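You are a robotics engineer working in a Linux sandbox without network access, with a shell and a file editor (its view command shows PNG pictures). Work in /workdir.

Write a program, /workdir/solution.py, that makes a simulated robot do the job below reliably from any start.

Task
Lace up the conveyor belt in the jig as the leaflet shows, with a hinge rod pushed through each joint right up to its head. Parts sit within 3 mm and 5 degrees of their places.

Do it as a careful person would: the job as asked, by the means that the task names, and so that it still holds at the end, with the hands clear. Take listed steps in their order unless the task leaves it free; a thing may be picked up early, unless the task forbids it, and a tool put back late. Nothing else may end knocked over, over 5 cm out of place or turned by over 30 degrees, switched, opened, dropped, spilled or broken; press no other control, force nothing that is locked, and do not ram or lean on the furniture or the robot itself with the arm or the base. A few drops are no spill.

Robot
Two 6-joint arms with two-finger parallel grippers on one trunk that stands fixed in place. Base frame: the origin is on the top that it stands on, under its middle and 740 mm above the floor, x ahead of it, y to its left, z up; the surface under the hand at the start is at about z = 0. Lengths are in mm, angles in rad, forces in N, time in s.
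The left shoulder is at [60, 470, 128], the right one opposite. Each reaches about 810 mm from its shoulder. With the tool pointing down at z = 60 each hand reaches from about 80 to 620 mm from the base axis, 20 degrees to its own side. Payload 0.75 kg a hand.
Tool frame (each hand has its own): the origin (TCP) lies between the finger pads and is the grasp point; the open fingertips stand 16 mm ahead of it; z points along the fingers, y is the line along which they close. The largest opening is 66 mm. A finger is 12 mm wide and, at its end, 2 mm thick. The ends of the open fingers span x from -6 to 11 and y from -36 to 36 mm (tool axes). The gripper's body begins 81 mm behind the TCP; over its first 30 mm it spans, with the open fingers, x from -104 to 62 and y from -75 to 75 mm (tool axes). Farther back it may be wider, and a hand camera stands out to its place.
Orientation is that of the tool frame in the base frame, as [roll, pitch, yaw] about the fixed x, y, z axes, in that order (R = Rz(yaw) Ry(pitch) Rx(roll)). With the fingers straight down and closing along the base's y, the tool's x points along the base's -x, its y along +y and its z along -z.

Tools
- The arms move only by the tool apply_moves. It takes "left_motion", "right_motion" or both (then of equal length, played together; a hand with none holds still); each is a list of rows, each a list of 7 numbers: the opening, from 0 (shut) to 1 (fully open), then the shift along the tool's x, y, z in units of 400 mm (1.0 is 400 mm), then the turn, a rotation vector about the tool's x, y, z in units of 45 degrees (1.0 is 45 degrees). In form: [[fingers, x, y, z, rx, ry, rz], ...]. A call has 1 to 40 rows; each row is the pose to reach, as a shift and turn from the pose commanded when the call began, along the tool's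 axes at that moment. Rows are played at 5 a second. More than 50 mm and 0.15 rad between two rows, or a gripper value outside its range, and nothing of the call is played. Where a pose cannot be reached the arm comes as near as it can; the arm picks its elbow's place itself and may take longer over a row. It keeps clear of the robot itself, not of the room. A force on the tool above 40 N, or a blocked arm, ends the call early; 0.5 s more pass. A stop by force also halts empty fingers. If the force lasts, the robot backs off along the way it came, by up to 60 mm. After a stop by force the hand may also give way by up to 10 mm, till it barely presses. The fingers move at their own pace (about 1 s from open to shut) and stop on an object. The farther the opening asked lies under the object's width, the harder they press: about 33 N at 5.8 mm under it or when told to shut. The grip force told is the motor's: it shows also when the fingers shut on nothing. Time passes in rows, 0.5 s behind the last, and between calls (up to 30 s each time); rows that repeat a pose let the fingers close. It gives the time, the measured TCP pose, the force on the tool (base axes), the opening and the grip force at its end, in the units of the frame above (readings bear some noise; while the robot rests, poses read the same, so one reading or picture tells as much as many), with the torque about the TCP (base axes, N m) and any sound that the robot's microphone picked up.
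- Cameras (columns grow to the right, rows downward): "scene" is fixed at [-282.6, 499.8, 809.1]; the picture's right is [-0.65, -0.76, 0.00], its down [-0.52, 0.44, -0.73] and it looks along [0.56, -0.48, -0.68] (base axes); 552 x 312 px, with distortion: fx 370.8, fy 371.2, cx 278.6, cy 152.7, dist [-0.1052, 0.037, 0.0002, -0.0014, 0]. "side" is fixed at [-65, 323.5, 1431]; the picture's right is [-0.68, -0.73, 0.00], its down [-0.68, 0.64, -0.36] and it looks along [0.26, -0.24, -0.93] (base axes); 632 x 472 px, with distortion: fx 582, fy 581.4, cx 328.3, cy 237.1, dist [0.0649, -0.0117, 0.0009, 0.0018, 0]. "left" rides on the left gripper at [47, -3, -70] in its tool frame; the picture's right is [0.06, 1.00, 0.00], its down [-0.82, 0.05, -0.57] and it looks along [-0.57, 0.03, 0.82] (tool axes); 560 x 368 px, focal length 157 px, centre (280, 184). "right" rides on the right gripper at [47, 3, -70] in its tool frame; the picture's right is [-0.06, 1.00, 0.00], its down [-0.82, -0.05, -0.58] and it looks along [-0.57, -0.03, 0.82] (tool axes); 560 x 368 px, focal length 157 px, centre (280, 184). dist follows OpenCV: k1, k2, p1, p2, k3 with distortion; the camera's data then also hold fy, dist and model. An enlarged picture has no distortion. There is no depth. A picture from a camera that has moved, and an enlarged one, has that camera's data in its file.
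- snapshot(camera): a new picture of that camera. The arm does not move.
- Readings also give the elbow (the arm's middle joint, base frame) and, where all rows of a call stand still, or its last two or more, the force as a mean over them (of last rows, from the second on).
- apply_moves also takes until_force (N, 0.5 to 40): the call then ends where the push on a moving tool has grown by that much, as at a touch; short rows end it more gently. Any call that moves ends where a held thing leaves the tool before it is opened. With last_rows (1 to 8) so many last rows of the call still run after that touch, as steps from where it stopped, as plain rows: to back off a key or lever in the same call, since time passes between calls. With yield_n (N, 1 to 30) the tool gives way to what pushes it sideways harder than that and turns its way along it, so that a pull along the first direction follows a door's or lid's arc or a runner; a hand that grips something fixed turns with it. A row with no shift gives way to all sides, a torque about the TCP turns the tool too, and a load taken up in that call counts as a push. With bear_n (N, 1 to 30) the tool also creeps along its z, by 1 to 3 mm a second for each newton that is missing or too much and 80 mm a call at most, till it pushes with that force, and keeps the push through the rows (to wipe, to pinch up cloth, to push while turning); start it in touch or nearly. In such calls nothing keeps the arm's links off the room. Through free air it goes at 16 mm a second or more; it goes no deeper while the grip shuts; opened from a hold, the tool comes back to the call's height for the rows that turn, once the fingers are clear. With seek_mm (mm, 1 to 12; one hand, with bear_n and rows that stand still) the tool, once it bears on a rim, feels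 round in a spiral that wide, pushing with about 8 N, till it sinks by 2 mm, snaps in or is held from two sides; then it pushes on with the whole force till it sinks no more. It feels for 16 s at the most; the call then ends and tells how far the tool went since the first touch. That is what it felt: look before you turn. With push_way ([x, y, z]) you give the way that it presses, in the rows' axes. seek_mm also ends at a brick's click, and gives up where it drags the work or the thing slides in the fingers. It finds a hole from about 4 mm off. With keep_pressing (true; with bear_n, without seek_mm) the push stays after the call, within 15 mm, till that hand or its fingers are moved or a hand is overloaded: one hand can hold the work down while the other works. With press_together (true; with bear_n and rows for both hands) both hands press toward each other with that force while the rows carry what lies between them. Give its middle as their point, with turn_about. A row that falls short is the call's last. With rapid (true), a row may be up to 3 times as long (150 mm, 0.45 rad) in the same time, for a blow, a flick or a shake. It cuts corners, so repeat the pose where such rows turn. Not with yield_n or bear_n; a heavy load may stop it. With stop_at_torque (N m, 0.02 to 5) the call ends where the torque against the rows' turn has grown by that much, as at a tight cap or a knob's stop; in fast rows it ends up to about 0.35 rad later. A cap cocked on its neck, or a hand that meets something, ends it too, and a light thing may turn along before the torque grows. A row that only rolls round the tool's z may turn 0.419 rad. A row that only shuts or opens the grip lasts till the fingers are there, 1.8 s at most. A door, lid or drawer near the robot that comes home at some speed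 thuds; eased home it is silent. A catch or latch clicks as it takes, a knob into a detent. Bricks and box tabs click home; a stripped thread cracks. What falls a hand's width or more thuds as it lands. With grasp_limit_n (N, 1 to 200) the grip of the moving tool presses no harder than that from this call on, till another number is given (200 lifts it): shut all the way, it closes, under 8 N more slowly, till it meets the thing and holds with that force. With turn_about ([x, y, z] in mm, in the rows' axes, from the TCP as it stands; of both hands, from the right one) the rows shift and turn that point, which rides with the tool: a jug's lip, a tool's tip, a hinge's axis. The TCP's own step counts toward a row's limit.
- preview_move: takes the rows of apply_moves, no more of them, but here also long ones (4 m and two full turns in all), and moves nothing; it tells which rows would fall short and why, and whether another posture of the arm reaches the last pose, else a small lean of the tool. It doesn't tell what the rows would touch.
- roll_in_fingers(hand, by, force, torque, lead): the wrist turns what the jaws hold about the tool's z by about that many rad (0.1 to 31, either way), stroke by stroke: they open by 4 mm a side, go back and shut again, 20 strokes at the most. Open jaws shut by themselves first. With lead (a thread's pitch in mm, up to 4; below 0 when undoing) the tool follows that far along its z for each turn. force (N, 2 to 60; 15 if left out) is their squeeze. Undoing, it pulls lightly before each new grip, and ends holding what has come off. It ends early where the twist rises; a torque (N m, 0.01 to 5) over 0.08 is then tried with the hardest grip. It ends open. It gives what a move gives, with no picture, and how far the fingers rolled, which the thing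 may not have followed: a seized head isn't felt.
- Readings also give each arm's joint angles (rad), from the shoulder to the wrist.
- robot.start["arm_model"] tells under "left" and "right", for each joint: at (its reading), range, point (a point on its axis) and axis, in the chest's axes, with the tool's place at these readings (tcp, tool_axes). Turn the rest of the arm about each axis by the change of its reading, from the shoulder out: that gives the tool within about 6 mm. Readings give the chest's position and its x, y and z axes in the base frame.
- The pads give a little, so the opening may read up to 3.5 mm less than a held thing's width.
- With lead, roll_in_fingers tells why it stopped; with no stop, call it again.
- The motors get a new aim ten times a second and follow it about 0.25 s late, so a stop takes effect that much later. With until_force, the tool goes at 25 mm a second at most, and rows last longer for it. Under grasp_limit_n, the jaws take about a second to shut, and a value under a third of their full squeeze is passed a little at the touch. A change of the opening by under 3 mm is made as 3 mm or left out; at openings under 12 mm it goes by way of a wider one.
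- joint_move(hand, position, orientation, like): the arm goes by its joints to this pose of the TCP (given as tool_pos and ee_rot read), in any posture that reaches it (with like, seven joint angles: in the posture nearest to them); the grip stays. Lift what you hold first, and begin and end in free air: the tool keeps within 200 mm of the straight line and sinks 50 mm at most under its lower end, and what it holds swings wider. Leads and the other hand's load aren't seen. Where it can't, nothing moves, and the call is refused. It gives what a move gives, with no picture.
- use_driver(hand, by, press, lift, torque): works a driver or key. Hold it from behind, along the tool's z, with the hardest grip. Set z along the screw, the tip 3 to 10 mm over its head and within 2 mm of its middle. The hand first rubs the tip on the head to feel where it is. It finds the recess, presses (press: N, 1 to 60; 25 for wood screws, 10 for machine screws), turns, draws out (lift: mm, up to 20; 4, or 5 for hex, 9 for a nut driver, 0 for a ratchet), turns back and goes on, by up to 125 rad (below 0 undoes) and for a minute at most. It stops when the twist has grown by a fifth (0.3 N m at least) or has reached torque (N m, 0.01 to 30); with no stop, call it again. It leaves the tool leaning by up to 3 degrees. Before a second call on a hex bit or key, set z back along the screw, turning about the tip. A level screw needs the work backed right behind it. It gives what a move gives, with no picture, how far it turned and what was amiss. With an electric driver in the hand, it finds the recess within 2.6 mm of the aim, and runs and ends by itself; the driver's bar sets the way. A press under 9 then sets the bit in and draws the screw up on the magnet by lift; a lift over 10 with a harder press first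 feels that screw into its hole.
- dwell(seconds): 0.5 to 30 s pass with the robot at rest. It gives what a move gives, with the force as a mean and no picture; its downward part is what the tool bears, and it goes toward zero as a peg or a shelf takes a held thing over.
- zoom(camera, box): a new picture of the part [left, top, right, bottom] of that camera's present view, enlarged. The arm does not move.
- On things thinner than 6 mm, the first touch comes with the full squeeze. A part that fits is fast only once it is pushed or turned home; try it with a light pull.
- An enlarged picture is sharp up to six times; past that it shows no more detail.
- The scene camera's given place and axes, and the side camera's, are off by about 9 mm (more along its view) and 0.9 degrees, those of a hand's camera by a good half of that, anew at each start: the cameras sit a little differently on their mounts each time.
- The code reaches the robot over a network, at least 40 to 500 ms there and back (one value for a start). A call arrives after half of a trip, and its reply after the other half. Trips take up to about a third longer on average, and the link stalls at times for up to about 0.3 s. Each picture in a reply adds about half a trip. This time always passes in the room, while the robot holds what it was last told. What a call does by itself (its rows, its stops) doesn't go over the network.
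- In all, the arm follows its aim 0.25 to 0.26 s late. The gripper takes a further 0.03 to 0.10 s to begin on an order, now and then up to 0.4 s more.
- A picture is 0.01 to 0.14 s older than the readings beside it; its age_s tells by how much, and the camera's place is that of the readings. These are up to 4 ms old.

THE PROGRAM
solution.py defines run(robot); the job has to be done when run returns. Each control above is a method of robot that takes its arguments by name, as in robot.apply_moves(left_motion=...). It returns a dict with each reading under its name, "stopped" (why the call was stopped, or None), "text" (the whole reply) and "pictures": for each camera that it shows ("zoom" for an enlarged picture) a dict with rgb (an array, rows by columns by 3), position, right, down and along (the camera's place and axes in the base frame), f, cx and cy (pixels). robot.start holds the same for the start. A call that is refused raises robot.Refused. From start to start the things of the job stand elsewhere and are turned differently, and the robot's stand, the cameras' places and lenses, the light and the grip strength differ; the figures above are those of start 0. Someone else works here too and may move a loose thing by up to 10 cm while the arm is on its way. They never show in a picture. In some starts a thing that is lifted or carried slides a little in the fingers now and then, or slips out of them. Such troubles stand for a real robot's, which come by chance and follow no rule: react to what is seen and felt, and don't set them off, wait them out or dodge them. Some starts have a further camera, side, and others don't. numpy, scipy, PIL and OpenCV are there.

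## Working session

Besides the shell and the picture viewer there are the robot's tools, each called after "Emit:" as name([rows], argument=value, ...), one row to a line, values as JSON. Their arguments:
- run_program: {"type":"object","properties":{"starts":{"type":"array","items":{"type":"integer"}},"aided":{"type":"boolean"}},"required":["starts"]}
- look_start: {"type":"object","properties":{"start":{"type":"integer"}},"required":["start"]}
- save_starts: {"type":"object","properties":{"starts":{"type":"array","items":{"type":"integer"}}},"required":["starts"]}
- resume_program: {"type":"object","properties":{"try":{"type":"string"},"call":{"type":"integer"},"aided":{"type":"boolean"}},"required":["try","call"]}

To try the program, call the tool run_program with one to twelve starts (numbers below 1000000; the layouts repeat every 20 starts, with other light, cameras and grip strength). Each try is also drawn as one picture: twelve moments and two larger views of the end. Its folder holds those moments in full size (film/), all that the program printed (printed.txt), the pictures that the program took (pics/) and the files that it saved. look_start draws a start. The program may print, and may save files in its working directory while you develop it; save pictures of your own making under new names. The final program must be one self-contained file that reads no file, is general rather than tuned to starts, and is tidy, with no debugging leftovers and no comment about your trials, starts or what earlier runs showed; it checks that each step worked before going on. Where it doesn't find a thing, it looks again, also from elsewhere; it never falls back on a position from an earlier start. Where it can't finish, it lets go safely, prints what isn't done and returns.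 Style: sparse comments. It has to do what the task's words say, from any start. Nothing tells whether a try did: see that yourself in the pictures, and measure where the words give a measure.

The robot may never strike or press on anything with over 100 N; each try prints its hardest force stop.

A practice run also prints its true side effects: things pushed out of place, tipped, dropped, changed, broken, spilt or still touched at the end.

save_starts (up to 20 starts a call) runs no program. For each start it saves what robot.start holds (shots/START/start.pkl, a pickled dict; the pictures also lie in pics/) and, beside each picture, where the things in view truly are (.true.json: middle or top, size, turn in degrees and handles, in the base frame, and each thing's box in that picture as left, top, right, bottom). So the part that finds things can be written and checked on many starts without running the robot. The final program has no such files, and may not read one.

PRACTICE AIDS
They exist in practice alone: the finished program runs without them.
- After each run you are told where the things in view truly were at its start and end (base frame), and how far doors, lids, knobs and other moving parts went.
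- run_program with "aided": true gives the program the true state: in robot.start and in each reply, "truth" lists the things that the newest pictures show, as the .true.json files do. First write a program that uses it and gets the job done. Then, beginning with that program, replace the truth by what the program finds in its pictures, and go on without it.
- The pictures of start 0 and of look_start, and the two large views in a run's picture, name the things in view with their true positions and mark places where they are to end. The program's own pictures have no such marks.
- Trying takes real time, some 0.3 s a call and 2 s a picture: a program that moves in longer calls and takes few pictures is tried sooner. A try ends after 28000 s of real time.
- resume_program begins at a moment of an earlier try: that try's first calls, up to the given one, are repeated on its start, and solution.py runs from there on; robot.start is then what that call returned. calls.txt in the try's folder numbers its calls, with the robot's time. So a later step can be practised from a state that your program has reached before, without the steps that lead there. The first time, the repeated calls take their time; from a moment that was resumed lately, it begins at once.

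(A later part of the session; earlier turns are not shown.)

Emit:
run_program(starts=[148,143,144,130,131,132,137,140])

```text
start 148: the program ran to its end; ended at 944 s after 519 calls; force stops 0; side effects: none; picture: runs/040_start148/film.png
truly, at the start (base frame, mm): flight module middle [91.0, 248.0, 26.0], turned 4.0 degrees; hinge rod middle [213.0, -327.0, 25.0], turned 15.0 degrees; flat belt module middle [103.0, 88.0, 8.0], turned -104.0 degrees; hinge rod middle [248.0, -318.0, 25.0], turned -165.0 degrees; flat belt module middle [315.0, 148.0, 8.0], turned 91.0 degrees; hinge rod middle [282.0, -309.0, 25.0], turned -165.0 degrees; flight module middle [449.0, 216.0, 26.0], turned 130.0 degrees; hinge rod middle [316.0, -300.0, 25.0], turned -165.0 degrees; flat belt module middle [310.0, 356.0, 8.0], turned -103.0 degrees; hinge rod middle [350.0, -291.0, 25.0], turned -165.0 degrees; rod rack middle [282.0, -310.0, 13.0], turned -75.0 degrees; leaflet middle [571.0, -104.0, 133.0], turned -95.0 degrees
truly, at the end (base frame, mm): flight module middle [367.0, -44.0, 54.0], turned -90.0 degrees; hinge rod middle [233.0, -47.0, 35.0], turned -1.0 degrees; flat belt module middle [290.0, -44.0, 36.0], turned 89.0 degrees; hinge rod middle [272.0, -47.0, 35.0], turned 179.0 degrees; flat belt module middle [329.0, -44.0, 36.0], turned 89.0 degrees; hinge rod middle [310.0, -47.0, 35.0], turned 179.0 degrees; flight module middle [253.0, -44.0, 54.0], turned 89.0 degrees; hinge rod middle [348.0, -47.0, 35.0], turned 180.0 degrees; flat belt module middle [215.0, -44.0, 36.0], turned 89.0 degrees; hinge rod middle [386.0, -48.0, 36.0], turned 180.0 degrees; rod rack middle [276.0, -311.0, 13.0], turned -76.0 degrees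; family tray lid middle [305.0, 745.0, 14.0], turned 0.0 degrees; leaflet middle [571.0, -104.0, 133.0], turned -95.0 degrees
Setback: the part slipped out of the hand
Setback: the part slipped out of the hand
Setback: the part slipped out of the hand
Setback: the part slipped out of the hand
Setback: the part slipped out of the hand
Setback: the part slipped out of the hand
Setback: the part slipped out of the hand
The belt is laced.

start 143: the program ran to its end; ended at 2098 s after 1106 calls; force stops 0; side effects: none; picture: runs/040_start143/film.png
truly, at the start (base frame, mm): flight module middle [350.0, 436.0, 26.0], turned -27.0 degrees; hinge rod middle [219.0, -227.0, 25.0], turned 11.0 degrees; flat belt module middle [176.0, -65.0, 8.0], turned 179.0 degrees; hinge rod middle [255.0, -219.0, 25.0], turned -169.0 degrees; flat belt module middle [319.0, 283.0, 8.0], turned -68.0 degrees; hinge rod middle [289.0, -213.0, 25.0], turned -169.0 degrees; flight module middle [508.0, 324.0, 26.0], turned -173.0 degrees; hinge rod middle [324.0, -206.0, 25.0], turned -169.0 degrees; flat belt module middle [41.0, 224.0, 8.0], turned -173.0 degrees; hinge rod middle [358.0, -199.0, 25.0], turned -169.0 degrees; rod rack middle [289.0, -213.0, 13.0], turned -79.0 degrees; probe chart middle [534.0, -805.0, 133.0], turned -90.0 degrees
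truly, at the end (base frame, mm): flight module middle [317.0, 56.0, 54.0], turned 90.0 degrees; hinge rod middle [219.0, -228.0, 25.0], turned 12.0 degrees; flat belt module middle [241.0, 54.0, 36.0], turned 90.0 degrees; hinge rod middle [260.0, 17.0, 35.0], turned -180.0 degrees; flat belt module middle [166.0, 56.0, 36.0], turned -90.0 degrees; hinge rod middle [289.0, -213.0, 25.0], turned -168.0 degrees; flight module middle [204.0, 55.0, 54.0], turned 90.0 degrees; hinge rod middle [336.0, 52.0, 36.0], turned 180.0 degrees; flat belt module middle [280.0, 55.0, 36.0], turned 90.0 degrees; hinge rod middle [299.0, 51.0, 35.0], turned -180.0 degrees; rod rack middle [288.0, -214.0, 13.0], turned -78.0 degrees
Setback: the part slipped out of the hand
Setback: the part slipped out of the hand
Setback: the part slipped out of the hand
Setback: the part slipped out of the hand
Setback: the part slipped out of the hand
Setback: the part slipped out of the hand
Setback: the part slipped out of the hand
Setback: the part is no longer where it was
Setback: no flat module was found
Setback: no flat module was found
Setback: the rod is not seen to be in up to its head
Setback: the rod is not seen to be in up to its head
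Setback: the rod is not seen to be in up to its head
Setback: the rod is not seen to be in up to its head
Setback: the rod is not seen to be in up to its head
Setback: the rod is not seen to be in up to its head
Setback: the rod is not seen to be in up to its head
Setback: the rod is not seen to be in up to its head
Setback: the rod is not seen to be in up to its head
Setback: the rod is not seen to be in up to its head
Setback: the rod is not seen to be in up to its head
Setback: the rod is not seen to be in up to its head
Setback: the rod is not seen to be in up to its head
Setback: the rod is not seen to be in up to its head
Not done: rod 3, rod 4, rod 5, the last check

start 144: the program ran to its end; ended at 959 s after 550 calls; force stops 0; side effects: none; picture: runs/040_start144/film.png
truly, at the start (base frame, mm): flight module middle [294.0, 396.0, 26.0], turned 5.0 degrees; hinge rod middle [326.0, -268.0, 25.0], turned -9.0 degrees; flat belt module middle [91.0, 56.0, 8.0], turned -87.0 degrees; hinge rod middle [362.0, -273.0, 25.0], turned 171.0 degrees; flat belt module middle [424.0, -126.0, 8.0], turned -8.0 degrees; hinge rod middle [397.0, -278.0, 25.0], turned 171.0 degrees; flight module middle [556.0, 315.0, 26.0], turned 177.0 degrees; hinge rod middle [432.0, -283.0, 25.0], turned 171.0 degrees; flat belt module middle [285.0, 256.0, 8.0], turned 167.0 degrees; hinge rod middle [466.0, -288.0, 25.0], turned 171.0 degrees; rod rack middle [396.0, -279.0, 13.0], turned -99.0 degrees
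truly, at the end (base frame, mm): flight module middle [305.0, 6.0, 54.0], turned -90.0 degrees; hinge rod middle [324.0, 3.0, 35.0], turned 0.0 degrees; flat belt module middle [380.0, 6.0, 36.0], turned 90.0 degrees; hinge rod middle [361.0, 3.0, 35.0], turned 180.0 degrees; flat belt module middle [267.0, 6.0, 36.0], turned -90.0 degrees; hinge rod middle [286.0, 3.0, 35.0], turned 180.0 degrees; flight module middle [418.0, 6.0, 54.0], turned -90.0 degrees; hinge rod middle [436.0, 2.0, 36.0], turned 180.0 degrees; flat belt module middle [343.0, 6.0, 36.0], turned 90.0 degrees; hinge rod middle [399.0, 2.0, 35.0], turned 180.0 degrees; rod rack middle [397.0, -279.0, 13.0], turned -98.0 degrees
Setback: the part slipped out of the hand
Setback: the part slipped out of the hand
Setback: the part slipped out of the hand
Setback: the module is of the other kind
Setback: the part slipped out of the hand
Setback: the part is no longer where it was
Setback: the part slipped out of the hand
Setback: the part slipped out of the hand
Setback: the part slipped out of the hand
Setback: the part is no longer where it was
The belt is laced.

start 130: the program ran to its end; ended at 928 s after 578 calls; force stops 0; side effects: none; picture: runs/040_start130/film.png
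truly, at the start (base frame, mm): flight module middle [347.0, 328.0, 26.0], turned 20.0 degrees; hinge rod middle [247.0, -470.0, 25.0], turned 18.0 degrees; flat belt module middle [38.0, 119.0, 8.0], turned -158.0 degrees; hinge rod middle [282.0, -459.0, 25.0], turned -162.0 degrees; flat belt module middle [181.0, 142.0, 8.0], turned -92.0 degrees; hinge rod middle [315.0, -448.0, 25.0], turned -162.0 degrees; flight module middle [341.0, 180.0, 26.0], turned -89.0 degrees; hinge rod middle [348.0, -438.0, 25.0], turned -162.0 degrees; flat belt module middle [260.0, 157.0, 8.0], turned -91.0 degrees; hinge rod middle [382.0, -427.0, 25.0], turned -162.0 degrees; rod rack middle [315.0, -449.0, 13.0], turned -72.0 degrees; leaflet middle [489.0, -75.0, 133.0], turned -90.0 degrees
truly, at the end (base frame, mm): flight module middle [267.0, -44.0, 54.0], turned 90.0 degrees; hinge rod middle [286.0, -48.0, 36.0], turned 0.0 degrees; flat belt module middle [230.0, -44.0, 36.0], turned -90.0 degrees; hinge rod middle [136.0, -47.0, 35.0], turned 180.0 degrees; flat belt module middle [192.0, -44.0, 36.0], turned -90.0 degrees; hinge rod middle [249.0, -49.0, 35.0], turned 180.0 degrees; flight module middle [155.0, -44.0, 54.0], turned 90.0 degrees; hinge rod middle [211.0, -47.0, 35.0], turned 180.0 degrees; flat belt module middle [117.0, -44.0, 36.0], turned -90.0 degrees; hinge rod middle [173.0, -47.0, 35.0], turned 180.0 degrees; rod rack middle [313.0, -449.0, 13.0], turned -73.0 degrees; leaflet middle [489.0, -75.0, 133.0], turned -90.0 degrees; family tray lid middle [205.0, 745.0, 14.0], turned 0.0 degrees
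Setback: the part slipped out of the hand
Setback: the bore cannot be made out
Setback: the part slipped out of the hand
Setback: the part slipped out of the hand
Setback: the part slipped out of the hand
Setback: the part slipped out of the hand
Setback: the part slipped out of the hand
Setback: the part slipped out of the hand
The belt is laced.

start 131: the program ran to its end; ended at 1039 s after 551 calls; force stops 0; side effects: none; picture: runs/040_start131/film.png
truly, at the start (base frame, mm): flight module middle [237.0, 354.0, 26.0], turned 158.0 degrees; hinge rod middle [169.0, -266.0, 25.0], turned -9.0 degrees; flat belt module middle [72.0, 180.0, 8.0], turned 179.0 degrees; hinge rod middle [205.0, -271.0, 25.0], turned 171.0 degrees; flat belt module middle [195.0, 193.0, 8.0], turned -93.0 degrees; hinge rod middle [240.0, -277.0, 25.0], turned 171.0 degrees; flight module middle [450.0, 230.0, 26.0], turned -47.0 degrees; hinge rod middle [275.0, -282.0, 25.0], turned 171.0 degrees; flat belt module middle [318.0, 165.0, 8.0], turned -86.0 degrees; hinge rod middle [309.0, -288.0, 25.0], turned 171.0 degrees; rod rack middle [239.0, -277.0, 13.0], turned -99.0 degrees; leaflet middle [519.0, -102.0, 133.0], turned -93.0 degrees; family tray lid middle [255.0, 745.0, 14.0], turned 0.0 degrees
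truly, at the end (base frame, mm): flight module middle [318.0, -44.0, 54.0], turned -90.0 degrees; hinge rod middle [186.0, -47.0, 35.0], turned 0.0 degrees; flat belt module middle [280.0, -44.0, 36.0], turned -90.0 degrees; hinge rod middle [224.0, -47.0, 35.0], turned -180.0 degrees; flat belt module middle [167.0, -44.0, 36.0], turned -90.0 degrees; hinge rod middle [261.0, -47.0, 35.0], turned -180.0 degrees; flight module middle [205.0, -44.0, 54.0], turned 90.0 degrees; hinge rod middle [299.0, -47.0, 35.0], turned -180.0 degrees; flat belt module middle [243.0, -44.0, 36.0], turned -90.0 degrees; hinge rod middle [336.0, -48.0, 36.0], turned 180.0 degrees; rod rack middle [238.0, -277.0, 13.0], turned -99.0 degrees; leaflet middle [519.0, -102.0, 133.0], turned -93.0 degrees; family tray lid middle [255.0, 745.0, 14.0], turned 0.0 degrees
Setback: the part slipped out of the hand
Setback: the part slipped out of the hand
Setback: the part slipped out of the hand
Setback: the part slipped out of the hand
Setback: the part slipped out of the hand
Setback: the part slipped out of the hand
Setback: the part slipped out of the hand
Setback: the part is no longer where it was
The belt is laced.

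start 132: the program ran to its end; ended at 870 s after 537 calls; force stops 0; side effects: none; picture: runs/040_start132/film.png
truly, at the start (base frame, mm): flight module middle [238.0, 381.0, 26.0], turned -41.0 degrees; hinge rod middle [247.0, -441.0, 25.0], turned -6.0 degrees; flat belt module middle [25.0, 192.0, 8.0], turned -157.0 degrees; hinge rod middle [284.0, -445.0, 25.0], turned 174.0 degrees; flat belt module middle [257.0, 185.0, 8.0], turned -96.0 degrees; hinge rod middle [318.0, -449.0, 25.0], turned 174.0 degrees; flight module middle [559.0, 216.0, 26.0], turned 142.0 degrees; hinge rod middle [353.0, -453.0, 25.0], turned 174.0 degrees; flat belt module middle [387.0, 183.0, 8.0], turned -83.0 degrees; hinge rod middle [388.0, -457.0, 25.0], turned 174.0 degrees; rod rack middle [318.0, -449.0, 13.0], turned -96.0 degrees; leaflet middle [573.0, -137.0, 133.0], turned -94.0 degrees; family tray lid middle [305.0, 745.0, 14.0], turned 0.0 degrees
truly, at the end (base frame, mm): flight module middle [253.0, -44.0, 54.0], turned -91.0 degrees; hinge rod middle [233.0, -47.0, 35.0], turned -1.0 degrees; flat belt module middle [291.0, -44.0, 36.0], turned -90.0 degrees; hinge rod middle [272.0, -47.0, 35.0], turned 180.0 degrees; flat belt module middle [215.0, -44.0, 36.0], turned -90.0 degrees; hinge rod middle [310.0, -47.0, 35.0], turned 180.0 degrees; flight module middle [367.0, -44.0, 54.0], turned 90.0 degrees; hinge rod middle [348.0, -47.0, 35.0], turned 180.0 degrees; flat belt module middle [329.0, -44.0, 36.0], turned -91.0 degrees; hinge rod middle [386.0, -48.0, 36.0], turned 180.0 degrees; rod rack middle [314.0, -448.0, 13.0], turned -97.0 degrees; leaflet middle [573.0, -137.0, 133.0], turned -94.0 degrees;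 family tray lid middle [305.0, 745.0, 14.0], turned 0.0 degrees
Setback: the part slipped out of the hand
Setback: the part slipped out of the hand
Setback: the module is of the other kind
Setback: the part slipped out of the hand
Setback: the part slipped out of the hand
Setback: the module is of the other kind
Setback: the part slipped out of the hand
Setback: the part slipped out of the hand
Setback: the part slipped out of the hand
The belt is laced.

start 137: the program ran to its end; ended at 1062 s after 610 calls; force stops 0; side effects: none; picture: runs/040_start137/film.png
truly, at the start (base frame, mm): flight module middle [208.0, 374.0, 26.0], turned -161.0 degrees; hinge rod middle [308.0, -260.0, 25.0], turned 8.0 degrees; flat belt module middle [98.0, 131.0, 8.0], turned 159.0 degrees; hinge rod middle [344.0, -255.0, 25.0], turned -172.0 degrees; flat belt module middle [288.0, 228.0, 8.0], turned -62.0 degrees; hinge rod middle [379.0, -250.0, 25.0], turned -172.0 degrees; flight module middle [614.0, 245.0, 26.0], turned -2.0 degrees; hinge rod middle [413.0, -245.0, 25.0], turned -172.0 degrees; flat belt module middle [398.0, 160.0, 8.0], turned -89.0 degrees; hinge rod middle [448.0, -240.0, 25.0], turned -172.0 degrees; rod rack middle [378.0, -251.0, 13.0], turned -82.0 degrees
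truly, at the end (base frame, mm): flight module middle [303.0, 6.0, 54.0], turned 89.0 degrees; hinge rod middle [322.0, 3.0, 35.0], turned -1.0 degrees; flat belt module middle [341.0, 6.0, 36.0], turned -91.0 degrees; hinge rod middle [359.0, 3.0, 35.0], turned 179.0 degrees; flat belt module middle [266.0, 6.0, 36.0], turned 89.0 degrees; hinge rod middle [284.0, 3.0, 35.0], turned 179.0 degrees; flight module middle [416.0, 6.0, 54.0], turned 89.0 degrees; hinge rod middle [397.0, 3.0, 35.0], turned 179.0 degrees; flat belt module middle [378.0, 6.0, 36.0], turned 89.0 degrees; hinge rod middle [436.0, 2.0, 36.0], turned 180.0 degrees; rod rack middle [374.0, -251.0, 13.0], turned -83.0 degrees
Setback: the part slipped out of the hand
Setback: the part slipped out of the hand
Setback: the part slipped out of the hand
Setback: the part is no longer where it was
Setback: the part is not in the hand as it was
Setback: the part is not in the hand as it was
Setback: the part is not in the hand as it was
Setback: the part slipped out of the hand
Setback: the part is no longer where it was
Setback: the part slipped out of the hand
Setback: the module is of the other kind
Setback: the part is no longer where it was
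Setback: the part slipped out of the hand
Setback: the part slipped out of the hand
The belt is laced.

start 140: the program ran to its end; ended at 935 s after 574 calls; force stops 0; side effects: none; picture: runs/040_start140/film.png
truly, at the start (base frame, mm): flight module middle [263.0, 316.0, 26.0], turned 25.0 degrees; hinge rod middle [349.0, -331.0, 25.0], turned -29.0 degrees; flat belt module middle [153.0, 104.0, 8.0], turned 46.0 degrees; hinge rod middle [381.0, -349.0, 25.0], turned 151.0 degrees; flat belt module middle [325.0, 160.0, 8.0], turned -77.0 degrees; hinge rod middle [412.0, -366.0, 25.0], turned 151.0 degrees; flight module middle [500.0, 170.0, 26.0], turned -92.0 degrees; hinge rod middle [442.0, -383.0, 25.0], turned 151.0 degrees; flat belt module middle [421.0, 208.0, 8.0], turned -93.0 degrees; hinge rod middle [473.0, -400.0, 25.0], turned 151.0 degrees; rod rack middle [411.0, -366.0, 13.0], turned -119.0 degrees
truly, at the end (base frame, mm): flight module middle [305.0, -44.0, 54.0], turned -90.0 degrees; hinge rod middle [361.0, -47.0, 35.0], turned 0.0 degrees; flat belt module middle [380.0, -44.0, 36.0], turned -90.0 degrees; hinge rod middle [324.0, -47.0, 35.0], turned -180.0 degrees; flat belt module middle [267.0, -44.0, 36.0], turned -90.0 degrees; hinge rod middle [286.0, -47.0, 35.0], turned 180.0 degrees; flight module middle [418.0, -44.0, 54.0], turned -90.0 degrees; hinge rod middle [436.0, -48.0, 36.0], turned 180.0 degrees; flat belt module middle [343.0, -44.0, 36.0], turned -90.0 degrees; hinge rod middle [399.0, -47.0, 35.0], turned 180.0 degrees; rod rack middle [408.0, -366.0, 13.0], turned -119.0 degrees; family tray lid middle [355.0, 745.0, 14.0], turned 0.0 degrees
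Setback: the part slipped out of the hand
Setback: the part slipped out of the hand
Setback: the module is of the other kind
Setback: the part slipped out of the hand
Setback: the part slipped out of the hand
Setback: the part is not in the hand as it was
Setback: the part is not in the hand as it was
Setback: the part is not in the hand as it was
Setback: the part slipped out of the hand
Setback: the part slipped out of the hand
Setback: the part is no longer where it was
Setback: the part slipped out of the hand
The belt is laced.
```

```bash
cd /workdir; L=runs/040_start143/log.txt; n=$(grep -n "not seen to be in" $L | head -1 | cut -d: -f1); head -$n $L | grep -E "^(joint|shove|rod |in |first|aimed|gap|push -|stripe|SETBACK)" | tail -38 | cut -c1-120; echo; grep -E "^(gap|head|stretch|push -)" runs/040_start130/log.txt | grep -v "^gap" | tr '\n' ';' | cut -c1-1500; head -$n $L | grep "call" | tail -12 | cut -c1-110
```

```text
joint 3 [ 1.1 -0.1  0.3]
SETBACK advance (6,) the part slipped out of the hand 
joint 3 [1.  0.1 0.3]
SETBACK advance (6,) the part slipped out of the hand 
joint 3 [1.  0.1 0.3]
joint 3 [1.  0.2 0.3]
joint 4 [ 0.5 -0.5 -0.2]
SETBACK advance (7,) the part slipped out of the hand 
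joint 3 [1.  0.2 0.3]
joint 4 [ 0.6 -0.6 -0.3]
SETBACK advance (7,) the part is no longer where it was 
SETBACK advance (7,) no flat module was found 
SETBACK advance (7,) no flat module was found 
joint 3 [1.  0.1 0.3]
joint 4 [ 0.7 -0.4 -0.2]
joint 5 [0.8 0.4 0.1]
rod [ 267. -295.   25.    0.    0.  101.] 0.0 cost 4
joint 3 [1.1 0.1 0.3]
aimed [-8.1 -0.4  1.2]
first [ 7.  -0.4  0.1] [-3.3, -6.0, -0.7]
stripe 0.000
in 43 0 0 42.1 [-2.6, -6.4, 0.0] [ 0.8 -0.1 -0.6] [-0.1  0.4]
in 62 0 0 60.6 [-1.9, -6.8, 0.2] [ 1.3 -0.4  0. ] [-0.4 -0.2]
in 81 0 0 79.9 [-3.0, -7.6, -0.3] [ 1.  -0.3 -0.8] [-0.3  0.6]
in 100 0 0 99.0 [-3.6, -7.0, -0.9] [ 0.9 -0.1 -0.7] [-0.1  0.5]
in 117 0 0 116.2 [-3.5, -7.5, -0.3] [ 0.8 -0.7 -0.3] [-0.7  0.2]
gap inf
push -5 [ 2.  -0.5  2.2] [-3.1, -10.4, -0.8]
gap inf
push -8 [ 5.2 -2.8  3.2] [-3.3, -13.5, 0.5]
gap inf
push -5 [2.  1.2 2.4] [-0.9, -6.2, 0.6]
gap inf
push -11 [ 7.8 -2.8  2.7] [-4.3, -17.0, 0.9]
gap inf
push -5 [1.6 1.  0.6] [-3.1, -8.3, 0.7]
gap inf
SETBACK advance (8,) the rod is not seen to be in up to its head 

head 18.0 y 0.0 -0.061;push -5 [ 6.2 -0.8  0.1] [-6.0, -12.3, 3.8];head -0.1 y 0.25 -0.072;head 18.0 y -0.5 -0.068;push -5 [ 6.5 -0.9  0. ] [-5.1, -14.9, 3.8];head 0.2 y -0.25 -0.079;head 18.8 y -2.0 -0.068;push -5 [6.2 0.4 0.5] [-4.4, -15.0, 6.4];head -0.1 y -0.5 -0.082;head 18.3 y -0.75 -0.062;push -5 [ 6.3 -0.6  0.3] [-3.1, -17.2, 7.2];head 0.0 y -0.25 -0.079;head 18.0 y -0.5 -0.060;push -5 [ 6.3 -1.1  0.3] [-1.8, -18.7, 5.9];head -0.2 y 0.0 -0.080;stretch 2.2;head -0.2 y 0.0 -0.070;head 1.1 y 4.25 -0.079;push -5 [ 1.4 -1.   0.3] [-2.7, -7.5, 1.0];head 1.2 y 5.25 -0.077;push -8 [ 0.7  0.6 -0.8] [-2.0, -5.8, 2.1];head -0.5 y 6.0 -0.033;head -0.2 y 6.0 -0.046;head 1.1 y 1.5 -0.085;push -5 [ 5.8 -0.8  1.6] [-1.7, -12.3, 0.5];head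 -0.0 y 4.0 -0.081;head -0.1 y 0.75 -0.079;
  [172] call 494 r rod:0.97/90/s0.7 rod:0.68/25/s0.6 rod*:0.71/27/s0.6 rod:1.00/54/s0.8 rod:0.89/39/s0.3 fligh
  [173] call 498 r rod:0.64/86/s2.5 rod*:0.62/85/s4.3 flat3:1.00/15/s0.2 flat2:0.98/14/s0.5 flight4:1.00/15/s0
  [174] call 500 r rod:0.88/16/s0.5
  [175] call 502 r
  [176] call 506 r
  [177] call 510 r
  [178] call 519 r rod:0.60/78/s2.7 rod*:0.72/93/s6.0 flat3:0.43/12/s3.6 flat3*:0.68/14/s3.5 flat2:0.74/9/s1.2
  [179] call 527 r rod:0.59/71/s1.9 rod*:0.67/86/s6.8 flat3:0.82/13/s1.1 flat2:0.37/4/s0.7 flat2*:0.49/5/s0.8 
  [180] call 535 r rod:0.61/72/s2.2 rod*:0.71/88/s9.0 flat3:0.82/14/s0.7 flat2:0.65/7/s0.4 flat2*:0.75/8/s0.4 
  [181] call 543 r rod:0.64/79/s2.2 rod*:0.67/85/s7.6 flat3:0.82/14/s0.6 flat2:0.47/5/s0.5 flat2*:0.47/5/s0.5 
  [182] call 551 r rod:0.58/70/s2.4 rod*:0.70/87/s7.4 flat3:0.82/14/s0.4 flat2:0.49/5/s0.7 flat2*:0.57/6/s0.6 
  [183] call 559 r rod:0.63/75/s2.1 rod*:0.70/88/s6.0 flat3:0.88/14/s0.7 flat2:0.67/7/s0.7 flat2*:0.36/5/s1.7 
```

```bash
cd /workdir; ls; wc -l src/*.py; cat runs/040_start143/log.txt | tail -120
```

```text
build.py
dev
e1.py
e10.py
e11.py
e12.py
e13.py
e2.py
e3.py
e4.py
e5.py
e6.py
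e7.py
e8.py
e9.py
exp.py
final_v1.py
final_v2.py
lib0.py
mont.py
pics
runs
shots
sm.sh
solution.py
src
src_bak1
src_bak2
src_bak3
src_bak4
src_bak5
src_bak6
src_bak7
start0
  184 src/a_geom.py
  237 src/b_view.py
  372 src/c_map.py
  193 src/d_arm.py
  607 src/e_job.py
   44 src/z_debug.py
 1637 total
route [38.2]
  [246] call 997 r rod:0.62/70/s1.6 rod*:0.58/64/s7.2 flat3:0.87/13/s0.4 flat2:0.57/5/s0.3 flat2*:0.25/3/s1.1 flight4:0.81/16/s0.7 flight1:0.22/5/s1.7 flight1*:0.39/5/s2.7 end0:1.00/8/s0.8
head 14.8 y -6.0 -0.004
gap inf
push 55 [ 2.1 -1.3 -0.5] [-2.6, -6.4, -0.1]
push 47 [-0.8  0.   0.9] [-2.4, -7.5, -0.1]
push 3 [0.  0.4 0.2] [-3.5, -7.6, -1.2]
push -5 [ 0.7 -0.1 -0.4] [-3.1, -7.9, -0.3]
route [37.9]
  [247] call 1005 r rod:0.58/66/s1.9 rod*:0.59/64/s6.8 flat3:0.86/12/s0.3 flat2:0.35/7/s1.5 flat2*:0.27/6/s2.0 flight4:0.76/15/s0.3 flight1:0.32/5/s1.5 flight1*:0.54/5/s0.6 end0:1.00/9/s0.8
head 15.6 y -6.0 -0.006
gap inf
push 55 [ 1.2 -0.6  0.2] [-2.6, -7.4, 0.4]
push 47 [0.7 0.8 0.3] [-2.4, -6.0, -0.9]
push 3 [ 0.7 -0.  -0.1] [-2.8, -7.3, -0.9]
push -11 [0.9 0.2 0.7] [-3.1, -8.4, 0.4]
route [38.5]
  [248] call 1013 r rod:0.63/74/s1.3 rod*:0.65/77/s1.5 flat3:0.93/13/s0.4 flat2:0.25/6/s2.0 flat2*:0.31/8/s2.1 flight4:0.85/16/s0.8 end0:0.60/5/s1.3 end0*:0.60/5/s1.2
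head 5.0 y -1.75 -0.001
gap inf
push 55 [ 1.2 -0.7  1. ] [-2.1, -6.9, 0.4]
push 47 [-0.3 -0.7 -0.1] [-2.9, -6.4, -1.2]
push 3 [-0.6  0.1  0. ] [-3.1, -7.2, -0.7]
push -5 [ 0.4  0.1 -0.2] [-2.7, -8.3, -0.3]
route [38.2]
  [249] call 1021 r rod:0.65/72/s1.8 rod*:0.65/72/s1.2 flat3:0.86/12/s0.3 flat2:0.32/6/s1.4 flat2*:0.49/7/s1.4 flight4:0.83/26/s1.0 end0:0.82/8/s1.2
head 14.2 y -6.0 -0.004
gap inf
SETBACK advance (8,) the rod is not seen to be in up to its head 
route [41.3]
  [250] call 1023 r rod:0.63/70/s1.7 rod*:0.57/62/s9.7 flat3:0.86/12/s0.2 flat2:0.34/8/s1.5 flat2*:0.47/5/s0.2 flight4:0.65/19/s0.8 flight4*:0.65/19/s0.8 end0:0.80/7/s1.1
head 4.9 y -6.0 -0.005
gap inf
push 55 [ 0.4 -1.3 -0.1] [-2.9, -5.8, -0.1]
push 47 [1.2 0.2 1.1] [-3.2, -6.9, 0.1]
push 3 [ 1.2 -0.6  0.5] [-3.0, -7.9, -0.1]
push -5 [0.3 0.5 0.7] [-2.7, -8.7, 0.0]
route [38.2]
  [251] call 1031 r rod:0.64/73/s1.6 rod*:0.59/66/s7.8 flat3:0.86/12/s0.3 flat2:0.27/6/s1.8 flat2*:0.24/6/s2.1 flight4:0.84/15/s0.4 flight1:0.60/6/s0.7 flight1*:0.50/5/s0.7 end0:0.78/6/s1.2
head 15.7 y -6.0 -0.003
gap inf
push 55 [-0.2 -1.3 -0.1] [-2.4, -6.8, 0.7]
push 47 [ 0.4 -0.3  0.5] [-2.6, -6.8, -1.1]
push 3 [0.8 0.  0.8] [-2.5, -8.3, -0.8]
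push -8 [0.6 0.2 0.3] [-2.8, -8.0, -0.8]
route [38.4]
  [252] call 1039 r rod:0.63/74/s1.5 rod*:0.63/73/s1.2 flat3:0.86/12/s0.1 flat2:0.57/8/s1.2 flat2*:0.27/7/s1.4 flight4:0.80/15/s0.4 flight1:0.19/4/s0.4 end0:0.80/7/s1.1
head 15.1 y -6.0 -0.004
gap inf
push 55 [ 0.7 -1.8  0.5] [-0.8, -4.2, 0.7]
push 47 [1.2 0.7 1.3] [-3.1, -6.6, 0.6]
push 3 [0.7 0.3 0.4] [-2.7, -7.8, 0.0]
push -5 [0.7 0.1 1.3] [-2.9, -8.1, -1.1]
route [38.3]
  [253] call 1047 r rod:0.63/70/s1.8 rod*:0.55/61/s8.9 flat3:0.79/11/s0.1 flat2:0.32/5/s0.2 flat2*:0.25/6/s0.1 flight4:0.80/15/s0.3 end0:0.89/7/s1.1
head 13.0 y -6.0 -0.004
gap inf
push 55 [ 0.6 -0.6 -0.3] [-2.5, -5.6, -0.3]
push 47 [ 0.5  0.6 -0.5] [-2.9, -6.6, -0.6]
push 3 [1.2 0.1 2.1] [-2.9, -8.3, 0.0]
push -11 [ 0.6 -0.3  1.6] [-2.3, -9.1, -0.9]
route [38.1]
  [254] call 1055 r rod:0.63/71/s2.0 rod*:0.62/69/s2.0 flat3:0.93/13/s0.0 flat2:0.41/7/s1.5 flat2*:0.29/6/s1.5 flight4:0.85/16/s0.2 end0:1.00/10/s1.0
head 15.6 y -6.0 -0.000
gap inf
push 55 [ 1.2 -1.   0.7] [-2.7, -6.0, -0.3]
push 47 [ 1.4 -0.2  0.6] [-3.2, -5.7, -1.6]
push 3 [ 0.3  0.9 -0.6] [-3.7, -8.2, -0.3]
push -5 [-0.3  1.7 -0.4] [-3.5, -8.6, -0.3]
route [38.8]
  [255] call 1063 r rod:0.64/71/s1.5 rod*:0.59/66/s7.8 flat3:0.79/11/s0.3 flat2:0.34/8/s1.3 flat2*:0.29/7/s1.2 flight4:0.79/15/s0.8 end0:0.90/8/s0.5
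head 14.8 y -6.0 -0.005
gap inf
SETBACK advance (8,) the rod is not seen to be in up to its head 
route [41.3]
  [256] call 1065 r rod:0.62/70/s1.8 rod*:0.57/62/s7.8 flat3:0.74/11/s0.2 flat3*:0.74/11/s0.2 flat2:0.26/4/s0.2 flat2*:0.25/6/s0.3 flight4:0.55/15/s0.7 flight4*:0.57/16/s0.5 flat5:0.04/1/s0.1 end0:0.90/8/s0.6
head 7.2 y -6.0 -0.009
gap inf
push 55 [ 1.2 -1.8  0.9] [-1.5, -6.8, -0.4]
push 47 [-0.2  0.5 -0.2] [-2.7, -6.9, 0.3]
push 3 [ 1.3 -0.8  1.6] [-2.4, -8.3, 0.1]
push -5 [ 1.  -0.5  1. ] [-2.7, -8.1, -0.6]
route [38.1]
  [257] call 1073 r rod:0.63/75/s2.0 rod*:0.58/68/s6.5 flat3:0.87/13/s0.5 flat2:0.25/4/s0.7 flat2*:0.29/7/s1.9 flight4:0.89/15/s1.0 end0:0.80/7/s0.8
head 14.3 y -6.0 -0.003
gap inf
push 55 [ 1.6 -1.7  0.5] [-1.8, -6.4, 0.6]
push 47 [1.1 0.5 0.6] [-3.7, -6.6, 0.3]
push 3 [ 0.1 -0.7  0.4] [-3.3, -7.1, 0.1]
push -8 [-0.1 -0.6  0.9] [-2.3, -8.6, -0.4]
route [38.2]
  [258] call 1081 r rod:0.63/73/s1.8 rod*:0.56/62/s6.8 flat3:0.74/11/s0.3 flat3*:0.74/11/s0.3 flat2:0.26/6/s1.4 flat2*:0.29/7/s1.6 flight4:0.89/15/s0.5 flight1:0.59/5/s0.7 flight1*:0.44/4/s0.3 end0:1.00/9/s0.7 flat5:0.07/1/s0.1
head 6.6 y -6.0 -0.005
gap inf
push 55 [ 0.1 -1.   0.5] [-2.5, -6.4, -0.1]
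push 47 [ 0.3 -0.  -0.8] [-4.2, -6.1, -1.3]
push 3 [0.7 0.3 1.2] [-1.6, -8.8, 0.0]
push -5 [-0.2  0.8  0.2] [-2.6, -8.3, -1.7]
route [38.5]
  [259] call 1089 r rod:0.62/72/s1.4 rod*:0.62/71/s1.4 flat3:0.80/12/s0.3 flat2:0.32/6/s0.3 flat2*:0.28/6/s1.3 flight4:0.88/15/s0.7 flight1:0.38/6/s1.2 flight1*:0.50/5/s0.6 end0:0.89/7/s0.7 flat5:0.07/1/s0.1 flat5*:0.07/1/s0.1
head 7.3 y -6.0 -0.001
gap inf
push 55 [ 0.6 -2.2 -0.6] [-2.7, -6.8, -0.3]
push 47 [1.4 1.1 0.1] [-3.0, -6.7, -1.3]
push 3 [-0.7  0.1  1.4] [-2.3, -7.9, 0.2]
push -11 [-0.  -0.8  0.8] [-3.6, -8.6, -0.1]
route [38.2]
  [260] call 1097 r rod:0.64/74/s2.0 rod*:0.57/63/s7.4 flat3:0.80/11/s0.3 flat2:0.13/3/s1.7 flat2*:0.28/6/s1.6 flight4:0.84/14/s0.8
head 16.4 y -6.0 -0.002
gap inf
push 55 [ 1.1 -1.1  0.1] [-2.5, -7.0, 0.5]
push 47 [-0.2 -0.8 -0.3] [-2.4, -8.2, 0.5]
push 3 [1.2 0.3 0.2] [-1.9, -7.1, -0.2]
push -5 [ 0.5  0.2 -0.1] [-3.2, -8.2, 0.1]
route [38.2]
  [261] call 1105 r rod:0.65/75/s2.1 rod*:0.56/63/s6.7 flat3:0.87/13/s0.3 flat2:0.22/5/s0.2 flat2*:0.30/7/s1.5 flight4:0.90/15/s0.8 end0:0.90/8/s0.7
head 15.3 y -6.0 -0.002
gap inf
SETBACK advance (8,) the rod is not seen to be in up to its head 
route [40.4]
```

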